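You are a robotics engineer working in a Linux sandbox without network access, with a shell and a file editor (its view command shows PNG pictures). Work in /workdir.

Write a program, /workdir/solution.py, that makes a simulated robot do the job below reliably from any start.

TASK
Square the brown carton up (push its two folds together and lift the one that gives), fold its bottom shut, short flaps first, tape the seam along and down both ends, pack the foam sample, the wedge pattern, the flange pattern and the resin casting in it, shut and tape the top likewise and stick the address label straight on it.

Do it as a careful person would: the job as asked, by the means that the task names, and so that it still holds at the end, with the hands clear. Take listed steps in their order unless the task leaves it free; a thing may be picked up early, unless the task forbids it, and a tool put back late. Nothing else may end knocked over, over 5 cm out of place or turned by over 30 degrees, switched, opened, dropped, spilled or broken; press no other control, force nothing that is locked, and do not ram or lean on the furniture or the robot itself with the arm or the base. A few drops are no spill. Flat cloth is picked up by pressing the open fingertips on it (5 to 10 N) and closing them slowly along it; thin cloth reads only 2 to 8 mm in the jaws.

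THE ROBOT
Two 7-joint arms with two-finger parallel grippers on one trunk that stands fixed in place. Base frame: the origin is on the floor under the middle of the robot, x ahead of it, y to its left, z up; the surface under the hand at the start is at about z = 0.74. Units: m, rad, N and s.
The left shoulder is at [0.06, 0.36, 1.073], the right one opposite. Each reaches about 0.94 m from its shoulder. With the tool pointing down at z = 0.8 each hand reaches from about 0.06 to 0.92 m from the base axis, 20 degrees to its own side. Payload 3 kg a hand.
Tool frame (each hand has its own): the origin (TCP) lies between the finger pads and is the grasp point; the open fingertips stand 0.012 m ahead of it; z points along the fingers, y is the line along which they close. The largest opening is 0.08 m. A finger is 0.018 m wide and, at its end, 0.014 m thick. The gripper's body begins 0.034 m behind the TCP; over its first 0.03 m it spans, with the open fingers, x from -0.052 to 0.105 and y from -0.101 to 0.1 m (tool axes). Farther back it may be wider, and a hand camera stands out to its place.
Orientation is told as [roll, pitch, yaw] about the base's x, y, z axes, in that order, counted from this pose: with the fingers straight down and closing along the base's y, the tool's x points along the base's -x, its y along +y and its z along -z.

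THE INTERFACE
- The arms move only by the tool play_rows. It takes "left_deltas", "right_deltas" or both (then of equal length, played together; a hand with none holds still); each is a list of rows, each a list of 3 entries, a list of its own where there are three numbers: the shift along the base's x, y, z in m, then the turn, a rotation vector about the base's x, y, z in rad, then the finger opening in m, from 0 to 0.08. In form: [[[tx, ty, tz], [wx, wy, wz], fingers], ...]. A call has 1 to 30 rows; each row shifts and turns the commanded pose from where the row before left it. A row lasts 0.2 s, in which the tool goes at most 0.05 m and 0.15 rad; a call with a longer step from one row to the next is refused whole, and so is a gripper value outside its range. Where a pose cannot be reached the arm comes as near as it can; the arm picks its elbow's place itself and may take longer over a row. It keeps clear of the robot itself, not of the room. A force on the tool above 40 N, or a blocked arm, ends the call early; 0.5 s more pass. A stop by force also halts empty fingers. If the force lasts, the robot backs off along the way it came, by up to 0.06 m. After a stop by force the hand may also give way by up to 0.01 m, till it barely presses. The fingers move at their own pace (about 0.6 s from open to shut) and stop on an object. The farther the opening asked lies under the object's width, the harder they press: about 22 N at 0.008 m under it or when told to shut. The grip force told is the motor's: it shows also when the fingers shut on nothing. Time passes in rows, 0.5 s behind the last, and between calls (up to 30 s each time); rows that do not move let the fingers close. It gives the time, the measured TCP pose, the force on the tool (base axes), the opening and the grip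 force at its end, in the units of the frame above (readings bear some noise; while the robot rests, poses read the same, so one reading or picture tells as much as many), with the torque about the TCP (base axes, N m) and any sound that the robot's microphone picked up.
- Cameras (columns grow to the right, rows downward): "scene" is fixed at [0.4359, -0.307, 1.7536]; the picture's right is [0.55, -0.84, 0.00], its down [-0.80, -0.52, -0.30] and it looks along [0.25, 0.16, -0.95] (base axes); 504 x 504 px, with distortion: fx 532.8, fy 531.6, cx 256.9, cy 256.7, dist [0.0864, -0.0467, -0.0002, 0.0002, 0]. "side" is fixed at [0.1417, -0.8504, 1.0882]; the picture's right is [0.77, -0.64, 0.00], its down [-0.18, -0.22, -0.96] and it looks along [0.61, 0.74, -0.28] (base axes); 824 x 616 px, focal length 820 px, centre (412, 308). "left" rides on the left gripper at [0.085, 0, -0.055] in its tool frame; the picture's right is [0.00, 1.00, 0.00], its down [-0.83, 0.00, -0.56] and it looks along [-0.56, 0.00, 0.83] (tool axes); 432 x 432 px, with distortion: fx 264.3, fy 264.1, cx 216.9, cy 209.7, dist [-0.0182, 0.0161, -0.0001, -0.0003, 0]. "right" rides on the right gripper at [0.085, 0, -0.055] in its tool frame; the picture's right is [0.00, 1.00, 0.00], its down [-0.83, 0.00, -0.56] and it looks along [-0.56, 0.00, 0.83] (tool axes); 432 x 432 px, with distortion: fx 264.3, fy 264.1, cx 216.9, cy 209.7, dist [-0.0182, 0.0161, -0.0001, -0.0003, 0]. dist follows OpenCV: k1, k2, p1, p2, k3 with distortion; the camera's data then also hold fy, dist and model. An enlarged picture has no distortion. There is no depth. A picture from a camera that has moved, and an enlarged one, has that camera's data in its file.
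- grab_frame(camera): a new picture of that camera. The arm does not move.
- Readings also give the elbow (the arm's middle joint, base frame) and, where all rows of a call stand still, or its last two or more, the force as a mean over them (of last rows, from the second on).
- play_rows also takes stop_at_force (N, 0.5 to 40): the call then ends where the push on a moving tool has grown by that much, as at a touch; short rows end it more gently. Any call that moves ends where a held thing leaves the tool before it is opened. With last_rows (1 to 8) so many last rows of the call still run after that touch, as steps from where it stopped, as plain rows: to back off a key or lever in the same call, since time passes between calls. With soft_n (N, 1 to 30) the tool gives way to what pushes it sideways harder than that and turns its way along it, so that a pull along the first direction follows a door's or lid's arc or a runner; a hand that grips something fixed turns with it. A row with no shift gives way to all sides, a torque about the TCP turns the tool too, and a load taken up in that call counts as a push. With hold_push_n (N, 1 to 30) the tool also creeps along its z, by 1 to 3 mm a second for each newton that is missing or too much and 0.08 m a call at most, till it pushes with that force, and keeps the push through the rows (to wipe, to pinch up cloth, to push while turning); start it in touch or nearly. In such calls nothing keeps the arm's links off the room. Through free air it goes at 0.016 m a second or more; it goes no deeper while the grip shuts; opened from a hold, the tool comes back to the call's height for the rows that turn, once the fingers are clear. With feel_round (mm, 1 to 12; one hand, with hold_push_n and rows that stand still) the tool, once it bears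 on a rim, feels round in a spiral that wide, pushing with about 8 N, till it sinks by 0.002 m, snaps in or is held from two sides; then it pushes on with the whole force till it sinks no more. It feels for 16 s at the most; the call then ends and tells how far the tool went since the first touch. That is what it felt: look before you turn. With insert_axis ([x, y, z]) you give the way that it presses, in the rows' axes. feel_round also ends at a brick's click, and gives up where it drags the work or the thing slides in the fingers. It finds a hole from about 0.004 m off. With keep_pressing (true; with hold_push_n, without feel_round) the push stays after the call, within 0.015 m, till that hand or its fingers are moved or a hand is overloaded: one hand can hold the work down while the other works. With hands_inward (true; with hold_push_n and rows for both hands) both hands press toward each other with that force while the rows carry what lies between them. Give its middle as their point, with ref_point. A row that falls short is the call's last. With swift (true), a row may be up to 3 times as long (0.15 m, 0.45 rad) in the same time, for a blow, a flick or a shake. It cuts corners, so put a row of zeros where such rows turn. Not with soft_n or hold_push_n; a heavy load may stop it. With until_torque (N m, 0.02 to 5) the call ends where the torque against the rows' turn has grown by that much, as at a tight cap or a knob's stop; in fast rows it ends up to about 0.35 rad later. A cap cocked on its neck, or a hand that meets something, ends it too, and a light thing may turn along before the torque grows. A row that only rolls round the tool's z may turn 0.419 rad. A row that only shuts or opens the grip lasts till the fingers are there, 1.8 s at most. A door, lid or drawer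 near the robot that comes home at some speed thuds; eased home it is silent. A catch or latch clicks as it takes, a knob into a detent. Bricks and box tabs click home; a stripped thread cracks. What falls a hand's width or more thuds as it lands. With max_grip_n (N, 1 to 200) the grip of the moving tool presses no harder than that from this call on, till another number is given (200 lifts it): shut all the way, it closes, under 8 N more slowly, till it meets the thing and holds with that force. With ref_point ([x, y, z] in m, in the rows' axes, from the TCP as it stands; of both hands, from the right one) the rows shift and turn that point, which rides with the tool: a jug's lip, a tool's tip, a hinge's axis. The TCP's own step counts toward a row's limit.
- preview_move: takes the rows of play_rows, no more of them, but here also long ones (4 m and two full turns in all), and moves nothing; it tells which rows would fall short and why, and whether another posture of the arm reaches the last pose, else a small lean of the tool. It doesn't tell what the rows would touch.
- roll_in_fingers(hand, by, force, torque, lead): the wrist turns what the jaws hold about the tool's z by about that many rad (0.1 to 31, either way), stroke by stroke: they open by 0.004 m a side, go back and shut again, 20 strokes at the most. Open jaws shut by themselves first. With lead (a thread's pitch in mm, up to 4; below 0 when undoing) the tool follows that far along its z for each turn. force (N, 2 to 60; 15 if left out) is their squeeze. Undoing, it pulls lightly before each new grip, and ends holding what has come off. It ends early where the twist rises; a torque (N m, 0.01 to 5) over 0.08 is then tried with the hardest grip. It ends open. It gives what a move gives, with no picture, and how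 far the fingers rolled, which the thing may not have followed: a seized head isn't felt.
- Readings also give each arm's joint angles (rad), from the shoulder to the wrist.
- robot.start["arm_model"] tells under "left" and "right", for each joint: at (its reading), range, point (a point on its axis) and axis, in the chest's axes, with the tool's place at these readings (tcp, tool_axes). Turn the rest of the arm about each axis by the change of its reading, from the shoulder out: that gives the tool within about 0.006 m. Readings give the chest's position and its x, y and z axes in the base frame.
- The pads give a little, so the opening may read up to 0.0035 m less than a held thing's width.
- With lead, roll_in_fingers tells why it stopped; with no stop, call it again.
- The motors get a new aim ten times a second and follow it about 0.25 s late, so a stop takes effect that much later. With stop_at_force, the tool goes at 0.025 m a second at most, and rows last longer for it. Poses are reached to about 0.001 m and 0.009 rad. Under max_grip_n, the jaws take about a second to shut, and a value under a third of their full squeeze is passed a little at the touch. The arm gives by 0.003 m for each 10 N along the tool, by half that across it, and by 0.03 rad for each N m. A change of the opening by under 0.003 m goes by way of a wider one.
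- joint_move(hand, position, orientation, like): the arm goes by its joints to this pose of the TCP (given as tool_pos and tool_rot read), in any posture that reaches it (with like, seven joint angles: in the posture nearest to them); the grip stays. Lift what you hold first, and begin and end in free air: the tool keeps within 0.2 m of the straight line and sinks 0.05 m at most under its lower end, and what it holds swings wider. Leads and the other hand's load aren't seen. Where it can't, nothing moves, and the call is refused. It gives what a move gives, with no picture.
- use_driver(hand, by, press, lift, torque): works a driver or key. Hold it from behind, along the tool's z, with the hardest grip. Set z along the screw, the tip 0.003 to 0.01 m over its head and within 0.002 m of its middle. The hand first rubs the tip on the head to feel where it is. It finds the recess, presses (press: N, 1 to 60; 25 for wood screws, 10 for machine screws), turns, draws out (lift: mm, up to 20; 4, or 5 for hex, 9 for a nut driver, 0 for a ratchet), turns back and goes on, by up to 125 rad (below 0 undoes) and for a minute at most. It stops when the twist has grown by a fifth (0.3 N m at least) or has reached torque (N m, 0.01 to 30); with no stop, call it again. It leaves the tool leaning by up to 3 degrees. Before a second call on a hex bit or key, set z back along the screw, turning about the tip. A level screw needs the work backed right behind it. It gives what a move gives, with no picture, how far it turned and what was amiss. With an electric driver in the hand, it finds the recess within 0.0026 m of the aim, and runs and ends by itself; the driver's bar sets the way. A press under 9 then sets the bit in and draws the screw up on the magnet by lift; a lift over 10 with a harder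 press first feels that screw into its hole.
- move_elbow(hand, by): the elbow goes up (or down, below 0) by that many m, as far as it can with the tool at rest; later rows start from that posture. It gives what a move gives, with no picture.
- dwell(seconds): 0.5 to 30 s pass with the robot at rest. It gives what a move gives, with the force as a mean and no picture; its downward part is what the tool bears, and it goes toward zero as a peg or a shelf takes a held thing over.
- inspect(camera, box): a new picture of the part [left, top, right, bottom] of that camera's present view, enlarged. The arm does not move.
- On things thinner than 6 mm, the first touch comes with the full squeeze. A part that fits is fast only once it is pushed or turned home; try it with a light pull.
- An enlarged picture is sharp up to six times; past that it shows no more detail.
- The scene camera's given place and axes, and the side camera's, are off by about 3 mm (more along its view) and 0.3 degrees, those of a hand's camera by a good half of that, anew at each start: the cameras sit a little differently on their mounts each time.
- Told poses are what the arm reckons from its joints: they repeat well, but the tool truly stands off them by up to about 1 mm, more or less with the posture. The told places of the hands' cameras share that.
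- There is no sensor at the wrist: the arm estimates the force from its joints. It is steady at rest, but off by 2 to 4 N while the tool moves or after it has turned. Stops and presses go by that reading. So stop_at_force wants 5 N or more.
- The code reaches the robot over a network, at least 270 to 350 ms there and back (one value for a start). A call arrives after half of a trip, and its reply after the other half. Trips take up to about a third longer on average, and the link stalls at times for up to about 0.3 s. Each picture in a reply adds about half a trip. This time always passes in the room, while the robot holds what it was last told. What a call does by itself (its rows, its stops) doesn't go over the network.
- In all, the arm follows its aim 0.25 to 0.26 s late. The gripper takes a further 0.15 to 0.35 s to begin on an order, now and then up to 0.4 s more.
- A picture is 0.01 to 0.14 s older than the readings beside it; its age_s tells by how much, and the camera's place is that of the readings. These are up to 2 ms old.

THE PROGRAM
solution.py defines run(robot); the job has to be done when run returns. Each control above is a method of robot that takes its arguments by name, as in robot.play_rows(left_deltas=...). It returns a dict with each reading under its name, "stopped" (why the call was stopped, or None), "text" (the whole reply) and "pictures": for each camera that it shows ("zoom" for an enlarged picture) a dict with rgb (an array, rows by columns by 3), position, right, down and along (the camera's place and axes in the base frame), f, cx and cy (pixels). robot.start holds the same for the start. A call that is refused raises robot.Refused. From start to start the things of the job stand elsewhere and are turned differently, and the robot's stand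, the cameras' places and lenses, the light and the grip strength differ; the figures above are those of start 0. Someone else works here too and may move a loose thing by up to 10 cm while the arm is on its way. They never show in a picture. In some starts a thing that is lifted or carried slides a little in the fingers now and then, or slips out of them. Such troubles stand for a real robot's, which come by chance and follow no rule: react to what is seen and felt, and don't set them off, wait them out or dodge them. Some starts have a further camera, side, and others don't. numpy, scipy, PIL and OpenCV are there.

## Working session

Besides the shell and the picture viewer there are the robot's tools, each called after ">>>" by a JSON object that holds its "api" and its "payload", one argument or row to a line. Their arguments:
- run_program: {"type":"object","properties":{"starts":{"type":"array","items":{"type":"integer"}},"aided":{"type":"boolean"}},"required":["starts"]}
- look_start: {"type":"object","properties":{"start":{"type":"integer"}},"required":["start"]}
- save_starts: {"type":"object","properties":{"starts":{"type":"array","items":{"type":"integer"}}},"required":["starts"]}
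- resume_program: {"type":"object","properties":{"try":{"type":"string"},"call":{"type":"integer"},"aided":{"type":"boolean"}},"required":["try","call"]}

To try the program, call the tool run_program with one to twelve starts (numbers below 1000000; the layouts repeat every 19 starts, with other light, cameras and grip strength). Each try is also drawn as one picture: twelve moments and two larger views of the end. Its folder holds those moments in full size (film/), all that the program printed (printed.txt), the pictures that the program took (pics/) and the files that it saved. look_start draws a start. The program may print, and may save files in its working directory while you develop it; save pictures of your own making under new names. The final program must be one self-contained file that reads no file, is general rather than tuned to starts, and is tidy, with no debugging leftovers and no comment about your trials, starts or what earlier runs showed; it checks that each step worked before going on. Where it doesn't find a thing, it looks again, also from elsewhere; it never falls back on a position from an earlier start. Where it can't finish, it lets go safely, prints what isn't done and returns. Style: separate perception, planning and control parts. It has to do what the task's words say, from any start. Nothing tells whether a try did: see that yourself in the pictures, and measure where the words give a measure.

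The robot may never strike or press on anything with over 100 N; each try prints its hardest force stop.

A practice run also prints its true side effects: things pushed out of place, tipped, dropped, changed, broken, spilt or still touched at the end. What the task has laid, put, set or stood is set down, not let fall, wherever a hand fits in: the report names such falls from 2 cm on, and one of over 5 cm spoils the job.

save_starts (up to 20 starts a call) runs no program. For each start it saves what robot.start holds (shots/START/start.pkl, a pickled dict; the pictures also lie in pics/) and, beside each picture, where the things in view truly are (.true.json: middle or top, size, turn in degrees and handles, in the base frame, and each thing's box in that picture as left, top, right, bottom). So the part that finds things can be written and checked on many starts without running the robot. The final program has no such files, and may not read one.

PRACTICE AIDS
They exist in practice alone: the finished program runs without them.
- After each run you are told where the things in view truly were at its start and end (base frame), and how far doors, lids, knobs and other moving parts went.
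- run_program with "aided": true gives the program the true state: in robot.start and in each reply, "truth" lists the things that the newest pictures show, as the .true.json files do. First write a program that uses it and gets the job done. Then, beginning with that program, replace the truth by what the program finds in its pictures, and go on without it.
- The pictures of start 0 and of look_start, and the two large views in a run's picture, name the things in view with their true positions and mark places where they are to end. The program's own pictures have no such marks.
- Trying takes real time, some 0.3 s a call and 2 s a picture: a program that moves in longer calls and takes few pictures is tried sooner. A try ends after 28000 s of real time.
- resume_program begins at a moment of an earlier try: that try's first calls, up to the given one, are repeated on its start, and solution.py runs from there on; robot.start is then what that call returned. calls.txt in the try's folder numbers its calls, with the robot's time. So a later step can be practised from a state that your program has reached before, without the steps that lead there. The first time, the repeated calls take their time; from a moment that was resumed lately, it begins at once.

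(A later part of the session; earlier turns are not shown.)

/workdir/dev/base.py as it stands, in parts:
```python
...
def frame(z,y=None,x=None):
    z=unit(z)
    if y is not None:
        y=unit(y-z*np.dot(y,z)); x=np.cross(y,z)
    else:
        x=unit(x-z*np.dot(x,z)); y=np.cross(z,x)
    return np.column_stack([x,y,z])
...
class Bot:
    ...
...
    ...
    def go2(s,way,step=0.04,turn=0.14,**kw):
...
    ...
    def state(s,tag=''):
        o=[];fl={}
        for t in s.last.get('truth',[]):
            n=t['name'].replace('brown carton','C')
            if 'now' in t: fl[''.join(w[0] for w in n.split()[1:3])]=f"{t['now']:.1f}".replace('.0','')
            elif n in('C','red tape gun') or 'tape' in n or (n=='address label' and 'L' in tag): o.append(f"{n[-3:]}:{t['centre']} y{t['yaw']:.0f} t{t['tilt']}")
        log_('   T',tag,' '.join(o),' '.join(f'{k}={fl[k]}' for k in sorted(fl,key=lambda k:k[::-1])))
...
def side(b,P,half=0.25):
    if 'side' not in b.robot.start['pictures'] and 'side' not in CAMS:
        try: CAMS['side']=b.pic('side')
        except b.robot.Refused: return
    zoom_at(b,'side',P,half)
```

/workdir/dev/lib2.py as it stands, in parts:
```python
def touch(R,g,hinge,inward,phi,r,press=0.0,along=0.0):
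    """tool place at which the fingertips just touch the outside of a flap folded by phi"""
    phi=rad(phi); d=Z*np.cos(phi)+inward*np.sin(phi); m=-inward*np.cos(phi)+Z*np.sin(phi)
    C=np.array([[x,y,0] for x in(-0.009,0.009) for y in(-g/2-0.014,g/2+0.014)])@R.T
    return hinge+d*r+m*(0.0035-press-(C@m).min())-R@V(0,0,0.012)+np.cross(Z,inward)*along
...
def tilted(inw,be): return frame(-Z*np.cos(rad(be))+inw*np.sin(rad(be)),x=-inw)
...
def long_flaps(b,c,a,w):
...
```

```bash
cd /workdir; cat dev/base.py
```

```text
import numpy as np, time, json
from scipy.spatial.transform import Rotation as Rot, Slerp
np.set_printoptions(precision=4,suppress=True,linewidth=160)
DOWN=np.diag([-1.,1,-1])
def V(*a): return np.array(a,float)
def unit(v): v=np.asarray(v,float); return v/np.linalg.norm(v)
def rv(v): return Rot.from_rotvec(v).as_matrix()
def rz(a): return rv([0,0,a])
def ry(a): return rv([0,a,0])
def rx(a): return rv([a,0,0])
def logm(R): return Rot.from_matrix(R).as_rotvec()
rad=np.radians; deg=np.degrees
def frame(z,y=None,x=None):
    z=unit(z)
    if y is not None:
        y=unit(y-z*np.dot(y,z)); x=np.cross(y,z)
    else:
        x=unit(x-z*np.dot(x,z)); y=np.cross(z,x)
    return np.column_stack([x,y,z])
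def split(h,R):
    q=Rot.from_matrix(R@DOWN).as_quat(); mid=rad(-65 if h=='left' else 50)
    y=(2*np.arctan2(q[2],q[3])-mid+np.pi)%(2*np.pi)-np.pi+mid
    return y,logm(rz(-y)@R@DOWN)
def log_(*a):
    with open('log.txt','a') as f: f.write(' '.join(str(x) for x in a)+'\n')
class Abort(Exception): pass
class Bot:
    showq=False
    def __init__(s,robot):
        s.robot=robot; s.r=robot.start; s.cmd={}; s.grip={}; s.truth={}
        for h in('left','right'):
            s.sync(h); w=s.r[h+'_gripper_width']; s.grip[h]=0.0 if s.r[h+'_grip_force']>3 else min(0.08,max(0,w))
        s.take(s.r)
    def take(s,r):
        if 'left_tool_pos' in r: s.r=r
        for t in r.get('truth',[]) or []: s.truth[t['name']]=t
        s.last=r
        return r
    def pose(s,h):
        return np.array(s.r[h+'_tool_pos']), Rot.from_euler('xyz',s.r[h+'_tool_rot']).as_matrix()@DOWN
    def force(s,h): return np.array(s.r[h+'_ft_force'])
    def sync(s,h): s.cmd[h]=s.pose(h)
    def rows(s,h,way,step,turn):
        p,R=s.cmd[h]; g=s.grip[h]; out=[]
        for w in way:
            p2=p if w[0] is None else np.array(w[0],float); R2=R if len(w)<2 or w[1] is None else w[1]
            if len(w)>2 and w[2] is not None: g=w[2]
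            dv=logm(R2@R.T); n=max(1,int(np.ceil(max(np.linalg.norm(p2-p)/step,np.linalg.norm(dv)/turn)-1e-6)))
            if len(w)>3: n=max(n,w[3])
            if np.linalg.norm(dv)>1.2:
                (y1,s1),(y2,s2)=split(h,R),split(h,R2); n=max(n,int(np.ceil((abs(y2-y1)+np.linalg.norm(s2-s1)*0.7)/turn)))
                Rs=[rz(y1+(y2-y1)*k)@rv(s1+(s2-s1)*k)@DOWN for k in np.linspace(0,1,n+1)]
                out+=[[((p2-p)/n).tolist(),logm(B@A.T).tolist(),float(g)] for A,B in zip(Rs,Rs[1:])]; p,R=p2,R2; continue
            out+=[[((p2-p)/n).tolist(),(dv/n).tolist(),float(g)]]*n; p,R=p2,R2
        return out,(p,R),g
    def go(s,left=None,right=None,step=0.04,turn=0.14,log='',soft=False,**kw):
        rows={};end={}
        for h,w in(('left',left),('right',right)):
            if w is not None: rows[h],end[h],s.grip[h]=s.rows(h,w,step,turn)
        n=max(map(len,rows.values()))
        for h in rows: rows[h]=rows[h]+[[[0,0,0],[0,0,0],s.grip[h]]]*(n-len(rows[h]))
        for i in range(0,n,30):
            r=s.take(s.robot.play_rows(**{h+'_deltas':rows[h][i:i+30] for h in rows},**kw))
            short='approached as far' in r['text'] or 'short by' in r['text']
            if r['stopped'] or short: break
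        s.short=short
        for h in rows:
            s.cmd[h]=end[h]; p,R=s.pose(h); e=p-end[h][0]; ea=np.linalg.norm(logm(R@end[h][1].T))
            f=lambda v,k=1,d=0:','.join(f'{x*k:.{d}f}' for x in v)
            log_(f"[{r['time']:.0f}] {log} {h[0]} p{f(p,1000)} e{f(e,1000,1)} a{ea*1000:.0f} F{f(s.force(h))} M{f(r[h+'_moment'],1,1)} w{r[h+'_gripper_width']*1000:.1f}", ('q'+f(r[h+'_joint angles'],1,1) if s.showq else ''),'STOP '+r['stopped'][:70] if r['stopped'] else '')
            if r['stopped'] or short or kw.get('hold_push_n') or kw.get('soft_n'): s.sync(h)
        for l in r['text'].split('\n'):
            if not l.startswith(('time','left_','right_','chest','left joints','right joints','stopped','stops so')): log_('   >',l)
        if (short or r['stopped']) and not soft and not kw.get('stop_at_force'): s.state('abort'); raise Abort()
        return r
    def go2(s,way,step=0.04,turn=0.14,**kw):
        """way: list of (left,right) waypoints, played in step with each other"""
        L=[];R=[];cur=dict(s.cmd)
        for w in way:
            n=w[2] if len(w)>2 else 1; full=[]
            for h,x in zip(('left','right'),w):
                x=tuple(x or ())+(None,)*3; p=cur[h][0] if x[0] is None else x[0]; Rm=cur[h][1] if x[1] is None else x[1]
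                n=max(n,int(np.ceil(max(np.linalg.norm(p-cur[h][0])/step,np.linalg.norm(logm(Rm@cur[h][1].T))/turn)-1e-6)))
                n=max(n,int(np.ceil(1.3*np.linalg.norm(logm(Rm@cur[h][1].T))/turn)) if np.linalg.norm(logm(Rm@cur[h][1].T))>1.2 else 0)
                cur[h]=(p,Rm); full.append((p,Rm,x[2]))
            L.append(full[0]+(n,)); R.append(full[1]+(n,))
        return s.go(left=L,right=R,step=step,turn=turn,**kw)
    def mv(s,h,p=None,R=None,g=None,n=1,**kw): return s.go(**{h:[(p,R,g,n)]},**kw)
    def pic(s,cam): return s.take(s.robot.grab_frame(camera=cam))['pictures'][cam]
    def zoom(s,cam,box): return s.take(s.robot.inspect(camera=cam,box=[int(b) for b in box]))['pictures']['zoom']
    def state(s,tag=''):
        o=[];fl={}
        for t in s.last.get('truth',[]):
            n=t['name'].replace('brown carton','C')
            if 'now' in t: fl[''.join(w[0] for w in n.split()[1:3])]=f"{t['now']:.1f}".replace('.0','')
            elif n in('C','red tape gun') or 'tape' in n or (n=='address label' and 'L' in tag): o.append(f"{n[-3:]}:{t['centre']} y{t['yaw']:.0f} t{t['tilt']}")
        log_('   T',tag,' '.join(o),' '.join(f'{k}={fl[k]}' for k in sorted(fl,key=lambda k:k[::-1])))
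CAMP=V(0.085,0,-0.055); CAMZ=unit(V(-0.56,0,0.83))
def look_pose(target,az,el,dist):
    """tool pose whose camera looks at target along azimuth az, elevation el (down)"""
    d=V(np.cos(az)*np.cos(el),np.sin(az)*np.cos(el),-np.sin(el))
    tilt=np.arcsin(0.5593)
    R=rz(az)@ry(-(np.pi/2-el-tilt))@DOWN
    return np.array(target)-d*dist-R@CAMP,R
def project(c,P):
    d=np.atleast_2d(P)-c['position']; x=d@c['right']/(d@c['along']); y=d@c['down']/(d@c['along'])
    if 'dist' in c:
        k1,k2,p1,p2,k3=c['dist']; r2=x*x+y*y; f=1+k1*r2+k2*r2*r2+k3*r2**3
        x,y=x*f+2*p1*x*y+p2*(r2+2*x*x), y*f+p1*(r2+2*y*y)+2*p2*x*y
    return np.stack([c['cx']+c['f']*x,c['cy']+c.get('fy',c['f'])*y],-1)
def rays(c,uv):
    uv=np.atleast_2d(uv).astype(float); xd=(uv[:,0]-c['cx'])/c['f']; yd=(uv[:,1]-c['cy'])/c.get('fy',c['f']); x,y=xd,yd
    if 'dist' in c:
        k1,k2,p1,p2,k3=c['dist']
        for _ in range(8):
            r2=x*x+y*y; f=1+k1*r2+k2*r2*r2+k3*r2**3
            x,y=(xd-2*p1*x*y-p2*(r2+2*x*x))/f,(yd-p1*(r2+2*y*y)-2*p2*x*y)/f
    return np.outer(x,c['right'])+np.outer(y,c['down'])+np.array(c['along'])
def on_z(c,uv,z):
    d=rays(c,uv); return np.array(c['position'])+d*((z-c['position'][2])/d[:,2])[:,None]
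def _rod(a,t):
    K=np.array([[0,-a[2],a[1]],[a[2],0,-a[0]],[-a[1],a[0],0]]); return np.eye(3)+np.sin(t)*K+(1-np.cos(t))*K@K
class Kin:
    def __init__(s,m):
        s.at=np.array(m['at']); s.lo,s.hi=np.array(m['range']).T; s.pt=np.array(m['point'])+[0,0,1.0731]
        s.ax=np.array([unit(a) for a in m['axis']]); s.tcp=np.array(m['tcp'])+[0,0,1.0731]; s.R0=np.array(m['tool_axes']).T
    def fk(s,q):
        R=np.eye(3); t=np.zeros(3); P=[];A=[]
        for i in range(7):
            P.append(R@s.pt[i]+t); A.append(R@s.ax[i]); Ri=_rod(s.ax[i],q[i]-s.at[i])
            t=t+R@(s.pt[i]-Ri@s.pt[i]); R=R@Ri
        return R@s.tcp+t,R@s.R0,np.array(P),np.array(A)
    def ik(s,p,R,q,it=60,pull=0.05):
        q=np.array(q,float); mid=(s.lo+s.hi)/2; half=(s.hi-s.lo)/2
        for k in range(it):
            p0,R0,P,A=s.fk(q); e=np.r_[p-p0,0.3*logm(R@R0.T)]
            if np.linalg.norm(e)<2e-4 and k>2: break
            J=np.vstack([np.cross(A,p0-P).T,0.3*A.T]); x=(q-mid)/half
            Wi=np.ones(7)
            for _ in range(3):
                Jp=(J*Wi).T@np.linalg.inv((J*Wi)@J.T+4e-4*np.eye(6)); dq=Jp@e-(np.eye(7)-Jp@J)@(Wi*pull*x**5)
                bad=((q+dq>s.hi)|(q+dq<s.lo))&(Wi>0)
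                if not bad.any(): break
                Wi[bad]=0
            q=np.clip(q+dq*min(1,0.25/np.abs(dq).max()),s.lo,s.hi)
        p0,R0,P,A=s.fk(q)
        return q,np.linalg.norm(p-p0),np.linalg.norm(logm(R@R0.T))
    def path(s,q,way,n=12):
        p,R=s.fk(q)[:2]; out=[]
        for p2,R2 in way:
            dv=logm(R2@R.T); worst=0
            for k in range(1,n+1):
                q,e,a=s.ik(p+(p2-p)*k/n,rv(dv*k/n)@R,q,it=20); worst=max(worst,e+0.3*a)
            out.append((q,worst)); p,R=p2,R2
        return out
def zoom_at(b,cam,P,half):
    c=b.robot.start['pictures'].get(cam) if cam in('side','scene') else None
    if c is None: c=CAMS[cam]
    u,v=project(c,P)[0]; d=(P-c['position'])@c['along']; r=half*c['f']/d; h,w=c['rgb'].shape[:2]
    r=min(r,w/2); rv_=r*h/w; u=np.clip(u,r,w-r); v=np.clip(v,rv_,h-rv_)
    return b.zoom(cam,[u-r,v-rv_,u+r,v+rv_])
CAMS={}

Z=V(0,0,1)
import os
def start_no():
    import re
    m=re.search(r'start(\d+)',os.getcwd()); return int(m.group(1)) if m else -1
def box_frame(b):
    """true centre and axes (a, w, up) of the squared carton"""
    T=b.truth; F=V(*T['brown carton']['centre']); I=V(*T['brown carton inside']['top'])
    ax=[t['axis'] for t in b.last['truth'] if t['name'].endswith('wall')] or [T['brown carton left wall']['axis']]
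    up=-unit(V(*ax[0])); y=rad(T['brown carton']['yaw']); a=V(np.cos(y),np.sin(y),0); a=unit(a-up*(a@up)); w=np.cross(a,up)
    if w@(I-F)<0: a,w=-a,-w
    th=rad(T['brown carton left wall']['now'])
    return F+w*(0.00175+0.08*np.sin(th))+a*0.08*np.cos(th),a,w,up

def run(robot):
    t0=time.time(); b=Bot(robot)
    try: main(b,start_no())
    except Abort: pass
    log_('wall',time.time()-t0)
def side(b,P,half=0.25):
    if 'side' not in b.robot.start['pictures'] and 'side' not in CAMS:
        try: CAMS['side']=b.pic('side')
        except b.robot.Refused: return
    zoom_at(b,'side',P,half)
```

```bash
cd /workdir; cat dev/lib1.py dev/lib2.py dev/e4.py dev/e5.py; cat mk.sh show.sh
```

```text
TIP=V(-0.009,0,0.012)
def move_item(b,name,to):
    t=b.truth[name]; p=V(*t['centre']); y=(t['yaw']+90)%180-90 if 'flange' not in name else -30
    if y>45: y-=180
    R=rz(rad(y))@DOWN; p[2]=0.758; q=V(*to,0.759)
    b.go(left=[(p+Z*0.09,R,0.078),(p+Z*0.03,),(p,None,None,3),(p,None,0.0,1)])
    b.go(left=[(p,None,None,2),(p+Z*0.08,),(q+Z*0.08,),(q+Z*0.02,),(q,None,None,3),(q,None,0.078,4),(q+Z*0.08,)])
def square(b,over=132,wait=0,dzr=0,dzl=0):
    C=b.truth['brown carton']; c=V(*C['centre'][:2],0.74); y=rad(C['yaw']); a=V(np.cos(y),np.sin(y),0); bb=np.cross(Z,a)
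    def L(tl,sq):
        R=frame(-Z*np.cos(rad(tl))+a*np.sin(rad(tl)),x=-a)
        return c+a*(sq-0.11)+Z*(0.001+dzl+0.018*np.sin(rad(tl)))-R@TIP,R
    RR=frame(-Z*np.cos(rad(15))-a*np.sin(rad(15)),x=-bb); g=0.018
    def Rr(th,sq,dn=0):
        return c+a*(0.11+0.16*np.cos(rad(th))-sq)+Z*(0.0045+dzr+0.16*np.sin(rad(th))-dn)-RR@V(0,-g/2,0.012),RR
    pL,RL=L(5,-0.008); pR=Rr(2,-0.008)[0]
    b.go2([((pL+Z*0.1,RL,0.05),(pR+Z*0.1,RR,g)),((pL+Z*0.02,),(pR+Z*0.02,)),((pL,),(pR,),3)])
    b.go2([(L(5,0),Rr(2,0),2),(L(5,0.009),Rr(2,0.009),3)])
    sq=lambda t:np.interp(t,[10,30,70,90],[0.009,0.004,0.001,0.0])
    dn=lambda t:np.interp(t,[30,60,80,105,130],[0,0.002,0.004,0.004,0.002])
    sl=lambda t:np.interp(t,[10,30,50,70,90],[0.009,0.004,0.002,-0.002,-0.016])
    b.go2([(L(np.interp(t,[25,55],[5,25]),sl(t)),Rr(t,sq(t),dn(t))) for t in [3,4,6,8,11,14,17,20]+list(range(25,91,5))]); b.state('90')
    b.go(left=[(b.cmd['left'][0]-a*0.03+Z*0.01,),(b.cmd['left'][0]-a*0.12+Z*0.12,)]); b.state('left gone')
    if b.truth['brown carton left wall']['now']<75: raise Abort()
    b.go(right=[Rr(t,0,dn(t)) for t in np.linspace(94,over,9)]); b.state(str(over))
    if wait: b.robot.dwell(seconds=wait)
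    b.go(right=[Rr(t,0,dn(t)*(t>75)) for t in np.linspace(over,68,13)]+[(Rr(64,0)[0]+Z*0.008+a*0.004,None,None,3),(Rr(64,0)[0]+Z*0.03+a*0.03,None,None,3)]); b.state('free')
    if b.truth['brown carton left wall']['now']<50: raise Abort()
def drag(b,to,yaw):
    for k in range(4):
        C=b.truth['brown carton']; y=rad(C['yaw']); a=V(np.cos(y),np.sin(y),0); p=V(*C['centre'][:2],0.7525+0.012)+a*0.08
        dy=(yaw-y+np.pi)%(2*np.pi)-np.pi; q=V(*to,p[2])+V(np.cos(yaw),np.sin(yaw),0)*0.08
        if abs(dy)<0.04 and np.linalg.norm(q-p)<0.01: break
        dy=np.clip(dy,-0.3,0.3); R=rz((y+np.pi)%np.pi-np.pi/2)@DOWN; p=p+a*0.03; q=q+V(np.cos(yaw),np.sin(yaw),0)*0.03
        b.go(right=[(p+Z*0.06,R,0.08),(p+Z*0.004,None,None,3),(p-Z*0.002,None,None,3),(q-Z*0.002,rz(dy)@R,None,int(max(abs(dy)/0.08,np.linalg.norm(q-p)/0.012))+1),(None,None,None,1),(q+Z*0.04,)]); b.state('dragged')
def clamp_pose(c,a,s,roll,gap,be=50):
    R=rv(-a*roll)@frame(-Z*np.cos(rad(be))+s*a*np.sin(rad(be)),x=-s*a)
    return c-s*a*(0.1135+gap)-R@TIP,R
def quarter(b,c,a,hx,hz,to=None,off=(0,0),r0=-45):
    """c centre; hx,hz half sizes along b and z now; pitch away from the robot"""
    bb=np.cross(Z,a); o=bb*off[0]+Z*off[1]; to=c if to is None else to
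    P=lambda p,r,gap,g=None:[clamp_pose(p,a,s,rad(r),gap)+(g,) for s in(1,-1)]
    b.go2([P(c+o+Z*0.1,r0,0.06,0.05),P(c+o,r0,0.05),P(c+o,r0,0.025)+[2],P(c+o,r0,-0.004)+[7]],log='clamp'); b.state('clamped')
    way=[P(c+o+Z*0.015,r0,-0.004)+[2]]
    for k in np.linspace(0,1,13)[1:]:
        ph=k*np.pi/2; m=c*(1-k)+to*k; m[2]=0.74+hx*np.sin(ph)+hz*np.cos(ph)+0.015
        e=m+rv(-a*ph)@o; way.append(P(e,r0+90*k,-0.004))
    b.go2(way,log='turned'); b.state('turned')
    e=e-Z*0.0155
    b.go2([P(e,r0+90,-0.004)+[3]],log='down'); b.state('down')
    b.go2([P(e,r0+90,0.006)+[3],P(e+Z*0.02,r0+90,0.04)],log='free'); b.state('free')
def touch(R,g,hinge,inward,phi,r,press=0.0,along=0.0):
    """tool place at which the fingertips just touch the outside of a flap folded by phi"""
    phi=rad(phi); d=Z*np.cos(phi)+inward*np.sin(phi); m=-inward*np.cos(phi)+Z*np.sin(phi)
    C=np.array([[x,y,0] for x in(-0.009,0.009) for y in(-g/2-0.014,g/2+0.014)])@R.T
    return hinge+d*r+m*(0.0035-press-(C@m).min())-R@V(0,0,0.012)+np.cross(Z,inward)*along
def stand(b):
    c,a,w,up=box_frame(b); a=a*np.sign(-a[1]); a=unit(a*V(1,1,0)); return c,a,np.cross(Z,a)
def tilted(inw,be): return frame(-Z*np.cos(rad(be))+inw*np.sin(rad(be)),x=-inw)
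def short_flaps(b,c,a,w,over=130,back=60):
    H={s:c-s*a*0.11+Z*0.044-w*0.03 for s in(1,-1)}
    def S(phi,press=0.0025,up=0):
        be=rad(np.interp(phi,[90,130],[40,30])); r=np.interp(phi,[60,90,130],[0.052,0.045,0.036]); o=[]
        for s in(1,-1):
            R=frame(-Z*np.cos(be)+s*a*np.sin(be),x=-w); o.append((touch(R,0.0,H[s],s*a,phi,r,press)+Z*up,R,0.0))
        return o
    b.go2([S(0,-0.06,0.02),S(0,-0.006)]+[S(p) for p in range(0,91,9)]); b.state('90')
    b.go2([S(p) for p in np.linspace(97,over,6)]); b.state(str(over))
    b.go2([S(p,0) for p in np.linspace(over-10,back,7)]+[S(20,0,0.02),S(0,-0.03,0.08)]); b.state('free')
def long_flaps(b,c,a,w):
    RA=frame(-Z,x=-w); pA=c-w*0.042+Z*(0.044+0.0035+0.012-0.011)
    def S(s,phi,press=0.002,up=0):
        R=tilted(s*(w*np.cos(rad(45))+a*np.sin(rad(45))),32); return touch(R,0.0,c-s*w*0.08+Z*0.048-s*a*0.075,s*w,phi,np.interp(phi,[0,60,90],[0.064,0.06,0.052]),press)+Z*up,R,0.0
    b.go(left=[(pA+Z*0.14-a*0.05,RA,0.08),(pA+Z*0.11,),(pA+Z*0.05,None,None,3),(pA,None,None,5)],right=[(S(-1,0,-0.04,0.07)[0]+a*0.12,S(-1,0)[1]),S(-1,0,-0.03),S(-1,0,-0.006)]); b.state('held')
    b.go(right=[S(-1,p) for p in range(0,46,5)]); b.state('45'); side(b,c+Z*0.05,0.2)
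    b.go(left=[(pA+Z*0.05,None,None,3),(pA+Z*0.11,),S(1,0,-0.03,0.07),S(1,0,-0.02),S(1,0,-0.004)]); b.state('A out')
    b.go(right=[S(-1,p) for p in range(54,91,9)]+[S(-1,90,0.005)]); b.state('90')
    b.go(left=[S(1,p) for p in range(0,91,7)]+[S(1,90,0.005)]); b.state('shut'); side(b,c+Z*0.05,0.2)
    b.go2([(S(1,p,0),S(-1,p,0)) for p in(88,76,64,52,40)]+[(S(1,35,-0.02,0.02),S(-1,35,-0.02,0.02))]); b.state('free')
def main(b,n):
    move_item(b,'flange pattern',(0.56,0.24)); drag(b,(0.60,-0.24),rad(-90))
    square(b,132,0 if n==3 else 12); c,a,w,up=box_frame(b); log_(c,a,w,up); c[2]=0.8235
    side(b,c,0.3); b.showq=True
    quarter(b,c,a,0.129,0.0835,to=V(0.58,-0.20,0),off=(0,0.01)); log_(box_frame(b))
    side(b,box_frame(b)[0],0.3)
def main(b,n):
    b.pic('scene'); c,a,w=stand(b); b.showq=True
    long_flaps(b,c,a,w); side(b,c+Z*0.05,0.2)
#!/bin/bash
cat dev/base.py "$@" > solution.py && python3 -m py_compile solution.py
#!/bin/bash
# show.sh nruns pattern cols width
cd /workdir; date +%T; ds=$(ls -d runs/* | tail -${1:-1}); for d in $ds; do echo $d; [ -f $d/log.txt ] && cut -c1-200 $d/log.txt; done
python3 mont.py v/m.png ${3:-4} ${4:-400} $(for x in $ds; do ls $x/pics/*.png | grep -v 000_ | tail -n +${5:-1} | grep -E "${2:-side}"; done)
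```

```bash
cd /workdir; ls runs | tail -8; ls runs/016_start3 runs/016_start3/pics runs/016_start3/film; cat runs/016_start3/log.txt | cut -c1-220; cat shots/0/pics/*scene*.true.json 2>/dev/null | head -c 6000; ls shots/0 shots/0/pics
```

```text
011_start22
011_start3
012_start22
012_start3
013_start3
014_start3
015_start3
016_start3
runs/016_start3:
calls.txt
film
film.png
log.txt
pics
printed.txt
solution.py

runs/016_start3/film:
00_53s.png
01_59s.png
02_59s.png
03_65s.png
04_65s.png
05_65s.png
06_65s.png
07_72s.png
08_72s.png
09_80s.png
10_80s.png
11_85s.png

runs/016_start3/pics:
031_scene.json
031_scene.png
035_side.json
035_side.png
036_zoom.json
036_zoom.png
[72]  l p536,-200,919 e-0.2,-0.1,1.4 a6 F0,1,4 M-0.1,-0.0,0.2 w80.0 q0.5,0.8,0.5,1.4,-0.4,1.1,1.1 
[72]  r p687,-279,991 e0.2,0.4,-0.6 a2 F-1,3,2 M-0.4,-0.2,0.2 w0.0 q-0.4,0.7,0.6,1.4,0.1,1.5,-2.3 
   T held C:[0.496, -0.196, 0.869] y-91 t90 bb=0 fb=0.2 lb=97.7 rb=98.2 ft=1.1 lt=0 rt=-0 bw=92 lw=88 rw=88
[75]  r p627,-278,980 e1.2,1.3,3.0 a4 F4,4,10 M-0.4,0.0,0.3 w0.0 q-0.5,0.5,0.6,1.8,0.2,1.4,-2.3 
   T 45 C:[0.484, -0.194, 0.869] y-96 t90 bb=30.3 fb=0.2 lb=97.9 rb=98.5 bt=0.5 ft=2.8 rt=-0 bw=87.7 lw=92.3 rw=92.3
[80]  l p470,-119,991 e-0.2,1.4,-0.1 a7 F-4,3,3 M0.1,-0.2,-0.2 w0.0 q0.2,0.3,0.6,2.2,-0.7,0.2,0.6 
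   T A out C:[0.47, -0.176, 0.869] y-102 t90 bb=11 fb=6.8 lb=76.9 rb=76.4 bt=-0.2 ft=0.4 rt=-0 bw=90 lw=90 rw=90
[82]  r p614,-281,936 e3.7,-1.7,5.3 a2 F9,-2,16 M-0.3,-0.0,0.4 w0.0 q-0.5,0.5,0.6,1.9,0.1,1.3,-2.4 
   T 90 C:[0.461, -0.168, 0.869] y-107 t90 bb=11.1 fb=10.9 lb=76.9 rb=76.5 bt=-9.3 ft=3.2 rt=-0 bw=90 lw=90 rw=90
[85]  l p535,-112,979 e-9.8,8.3,48.2 a13 F-1,3,3 M0.0,0.1,-0.3 w14.0 q0.2,0.4,0.6,2.1,-0.7,0.2,0.5 STOP stopped in row 10 (left hand): the force on the tool passed its limit 
   T abort C:[0.528, -0.135, 0.869] y-135 t90 bb=11 fb=5.4 lb=77 rb=76.3 bt=-0.4 ft=-1.4 rt=-0 bw=90 lw=90 rw=90
wall 48.663891553878784
{"time_s": 0.0, "things": [{"name": "brown carton", "centre": [0.703, -0.266, 0.742], "size": [0.22, 0.096, 0.004], "yaw": -73.0, "tilt": 0, "foot_top_z": [0.74, 0.743]}, {"name": "foam sample", "centre": [0.538, 0.03, 0.755], "size": [0.08, 0.045, 0.03], "yaw": -135.0, "tilt": 0, "foot_top_z": [0.74, 0.77], "box": [125, 257, 157, 304]}, {"name": "brown carton inside", "top": [0.663, -0.278, 0.823], "size": [0.208, 0.148], "yaw": -73.0}, {"name": "wedge pattern", "centre": [0.657, 0.064, 0.753], "size": [0.08, 0.042, 0.026], "yaw": 43.0, "tilt": 0, "foot_top_z": [0.74, 0.766], "box": [152, 202, 177, 245]}, {"name": "flange pattern", "centre": [0.534, 0.188, 0.755], "size": [0.054, 0.054, 0.03], "yaw": -4.0, "tilt": 0, "foot_top_z": [0.74, 0.77], "box": [61, 227, 91, 255]}, {"name": "resin casting", "centre": [0.614, -0.091, 0.757], "size": [0.068, 0.036, 0.034], "yaw": -116.0, "tilt": 0, "foot_top_z": [0.74, 0.774], "box": [200, 262, 228, 299]}, {"name": "address label", "centre": [0.777, -0.039, 0.815], "size": [0.076, 0.114, 0.0], "yaw": -73.0, "tilt": 0, "foot_top_z": [0.814, 0.816], "box": [210, 160, 265, 222]}, {"name": "brown carton left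 bottom flap", "centre": [0.613, -0.262, 0.748], "handles": [[0.59, -0.296, 0.749]], "moves": "turns", "axis": [0.29, -0.96, 0.03], "pivot": [0.652, -0.25, 0.748], "now": 0.0, "shut_open": [90.0, 0.0], "box": [244, 299, 334, 362]}, {"name": "brown carton front bottom flap", "centre": [0.618, -0.292, 0.742], "handles": [[0.577, -0.267, 0.742]], "moves": "turns", "axis": [-0.29, 0.96, 0.0], "pivot": [0.657, -0.28, 0.742], "now": 0.0, "shut_open": [90.0, 0.0], "box": [244, 323, 354, 373]}, {"name": "brown carton back bottom flap", "centre": [0.665, -0.445, 0.751], "handles": [[0.645, -0.488, 0.751]], "moves": "turns", "axis": [0.29, -0.96, 0.0], "pivot": [0.704, -0.433, 0.751], "now": 0.0, "shut_open": [90.0, 0.0], "box": [326, 323, 451, 399]}, {"name": "brown carton right bottom flap", "centre": [0.677, -0.472, 0.745], "handles": [[0.639, -0.457, 0.744]], "moves": "turns", "axis": [-0.29, 0.96, -0.03], "pivot": [0.716, -0.46, 0.745], "now": -0.0, "shut_open": [90.0, 0.0]}, {"name": "brown carton left wall", "centre": [0.694, -0.237, 0.748], "moves": "turns", "axis": [-0.96, -0.29, 0.0], "pivot": [0.718, -0.313, 0.749], "now": 2.0, "shut_open": [90.0, 0.0], "box": [254, 256, 346, 321]}, {"name": "brown carton back wall", "centre": [0.75, -0.419, 0.751], "moves": "turns", "axis": [-0.96, -0.29, 0.0], "pivot": [0.782, -0.524, 0.749], "now": 178.0, "shut_open": [90.0, 0.0], "box": [334, 275, 461, 356]}, {"name": "label feeder", "centre": [0.802, -0.031, 0.777], "size": [0.12, 0.118, 0.075], "yaw": -73.0, "tilt": 0, "foot_top_z": [0.74, 0.815], "box": [205, 146, 280, 223]}, {"name": "brown carton right wall", "centre": [0.759, -0.448, 0.745], "moves": "turns", "axis": [-0.96, -0.29, 0.0], "pivot": [0.735, -0.371, 0.743], "now": 2.0, "shut_open": [90.0, 0.0]}]}shots/0:
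pics
start.pkl

shots/0/pics:
000_left.json
000_left.png
000_left.true.json
000_right.json
000_right.png
000_right.true.json
000_scene.json
000_scene.png
000_scene.true.json
000_side.json
000_side.png
000_side.true.json
```

View /workdir/start0/pics/000_side.png

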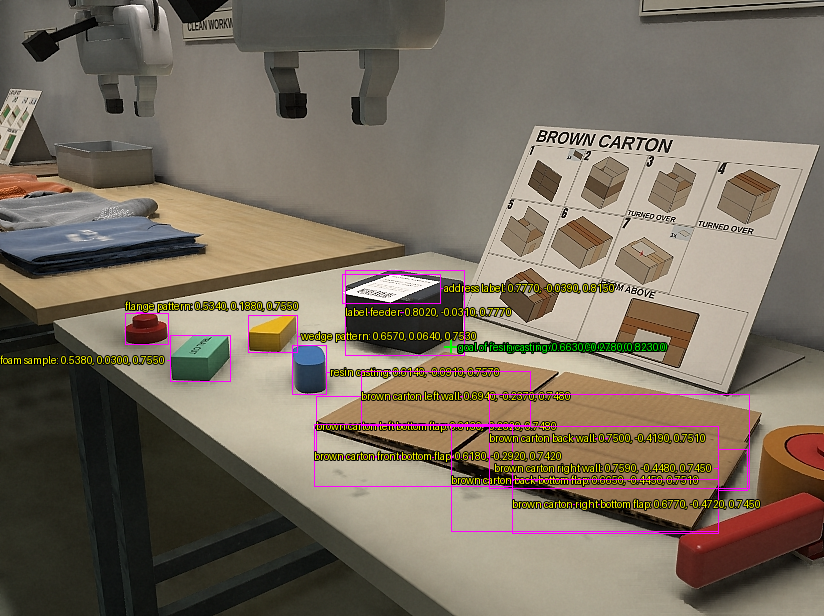

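```bash
cd /workdir; cat dev/e2.py | head -40; python3 - <<'E'
import re
s=open('dev/lib2.py').read()
s=s[:s.index('def long_flaps')]+'''def long_flaps(b,c,a,w):
    RA=frame(-Z,x=w); pA=c+w*0.045+Z*(0.044+0.0035+0.012-0.011)
    def N(phi,press=0.002,up=0,r=None):
        R=tilted(w,58); return touch(R,0.04,c-w*0.08+Z*0.048,w,phi,r or np.interp(phi,[0,50,90],[0.06,0.052,0.04]),press)+Z*up,R,0.04
    def F(phi,press=0.002,up=0):
        R=frame(-Z*np.cos(0.2)+a*np.sin(0.2),x=w); return touch(R,0.0,c+w*0.08+Z*0.048-a*0.035,-w,phi,np.interp(phi,[0,50,90],[0.062,0.052,0.036]),press)+Z*up,R,0.0
    b.go(left=[(pA+Z*0.14-a*0.05,RA,0.08),(pA+Z*0.11,),(pA+Z*0.05,None,None,3),(pA,None,None,5)],right=[(N(0,-0.06,0.04)[0]+a*0.12,N(0)[1],0.04),N(0,-0.04),N(0,-0.006)]); b.state('held')
    b.go(right=[N(p) for p in range(0,46,5)]); b.state('45')
    b.go(right=[N(p) for p in range(52,91,7)]+[N(90,0.004)]); b.state('90'); side(b,c+Z*0.05,0.2)
    b.go(left=[(pA+Z*0.05,None,None,3),(pA+Z*0.115,),F(0,-0.02,0.05),F(0,-0.02),F(0,-0.004)]); b.state('A out')
    b.go(left=[F(p) for p in range(0,46,5)]); b.state('45')
    b.go(left=[F(p) for p in range(52,91,7)]+[F(90,0.004)]); b.state('shut'); side(b,c+Z*0.05,0.2)
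    b.go2([(F(p,0),N(p,0)) for p in(88,76,64,52,40)]+[(F(35,-0.02,0.04),N(35,-0.03,0.02))]); b.state('free')
'''
open('dev/lib2.py','w').write(s)
E
./mk.sh dev/lib1.py dev/lib2.py dev/e5.py
```

```text
Z=V(0,0,1)
def gun_pose(roller,phi,tilt,ug=0.057,slip=0):
    t=V(np.cos(phi),np.sin(phi),0); fwd=np.cross(t,Z)
    al=rad(40)-tilt
    u=-Z*np.cos(al)+fwd*np.sin(al); v=np.cross(-t,u)
    R=np.column_stack([-u,v,t])@ry(slip); return roller-u*(0.2355-ug)+v*0.034,R
def slip_of(b):
    G=b.truth['red tape gun']; R=b.pose('right')[1]; d=R.T@(V(*G['centre'])-V(*G['handles'][0]))
    s=np.arctan2(d[2],-d[0]); log_('slip',deg(s),d,R.T@(V(*G['handles'][0])-b.pose('right')[0])); return s
def square(b):
    for tlL,hL,tlR,hR in[(0,0.001,0,0.002),(5,0.002,0,0.0095),(10,0.0037,20,0.009),(10,0.0037,0,0.002)]:
        C=b.truth['brown carton']; c=V(*C['centre'][:2],0.74); y=rad(C['yaw']); a=V(np.cos(y),np.sin(y),0)
        log_('== trial',tlL,hL,tlR,hR)
        RL=frame(-Z*np.cos(rad(tlL))+a*np.sin(rad(tlL)),x=-a); RR=frame(-Z*np.cos(rad(tlR))-a*np.sin(rad(tlR)),x=a)
        pL=c-a*0.11+Z*hL-RL@V(-0.009,0,0.012)
        pR=c+a*0.27+Z*hR-RR@V(-0.009,0,0.012)
        b.go(left=[(pL-a*0.008+Z*0.03,RL,0.05),(pL-a*0.008,None,None,4),(pL,None,None,2)],right=[(pR+a*0.008+Z*0.03,RR,0.05),(pR+a*0.008,None,None,4),(pR,None,None,2)])
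        for sq,up in[(3,0),(6,0),(9,0),(9,3),(9.5,8),(10,16)]:
            r=b.go(left=[(pL+a*sq/1000,None,None,3)],right=[(pR-a*sq/1000+Z*up/1000,None,None,3)]); b.state(f'{sq} {up}')
            if r['stopped']: break
        b.zoom('side',[250,280,600,540])
        if b.truth['brown carton left wall']['now']>6: return
        b.go(left=[(b.cmd['left'][0]-a*0.017,),(pL-a*0.008+Z*0.03,)],right=[(b.cmd['right'][0]+a*0.017,),(pR+a*0.008+Z*0.03,)])
def gun(b):
    b.mv('right',V(0.55,-0.5,1.0)); G=b.truth['red tape gun']
    y=rad(G['yaw']); u=V(np.cos(y),np.sin(y),0)
    H=V(*G['handles'][0])+u*0.058; R=rz(y)@DOWN
    b.go(right=[(H+Z*0.1,R,0.045),(H+Z*0.03,R),(H,R,None,3),(H,R,0.0,4)])
    C=b.truth['brown carton']; c=V(*C['centre'][:2],0.74)
    S=V(0.72,-0.50,0.7645)
    RL=frame(V(0.2,-0.3,-0.9),x=V(-1,0,0)); pL=c+V(-0.02,0.08,0.021)
    b.go(right=[(H+Z*0.03,None,None,4),(V(0.66,-0.5,0.99),rz(rad(-90))@DOWN,None,14)],left=[(pL+Z*0.04,RL,0.0),(pL,None,None,8)]); slip_of(b)
    p,R=gun_pose(S+Z*0.05,rad(17),rad(53))
    way=[]
    for s in np.linspace(0,1,10)[1:]:
        way.append((V(0.66,-0.5,0.99)*(1-s)+p*s,rz(rad(-77-86*s))@ry(rad(90*s))@rz(rad(-13))@DOWN))
    way[-1]=(p,R)
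    b.go(right=way); sl=slip_of(b); b.state()
    for tilt in(30,55,77,10):
        sl=slip_of(b)
```

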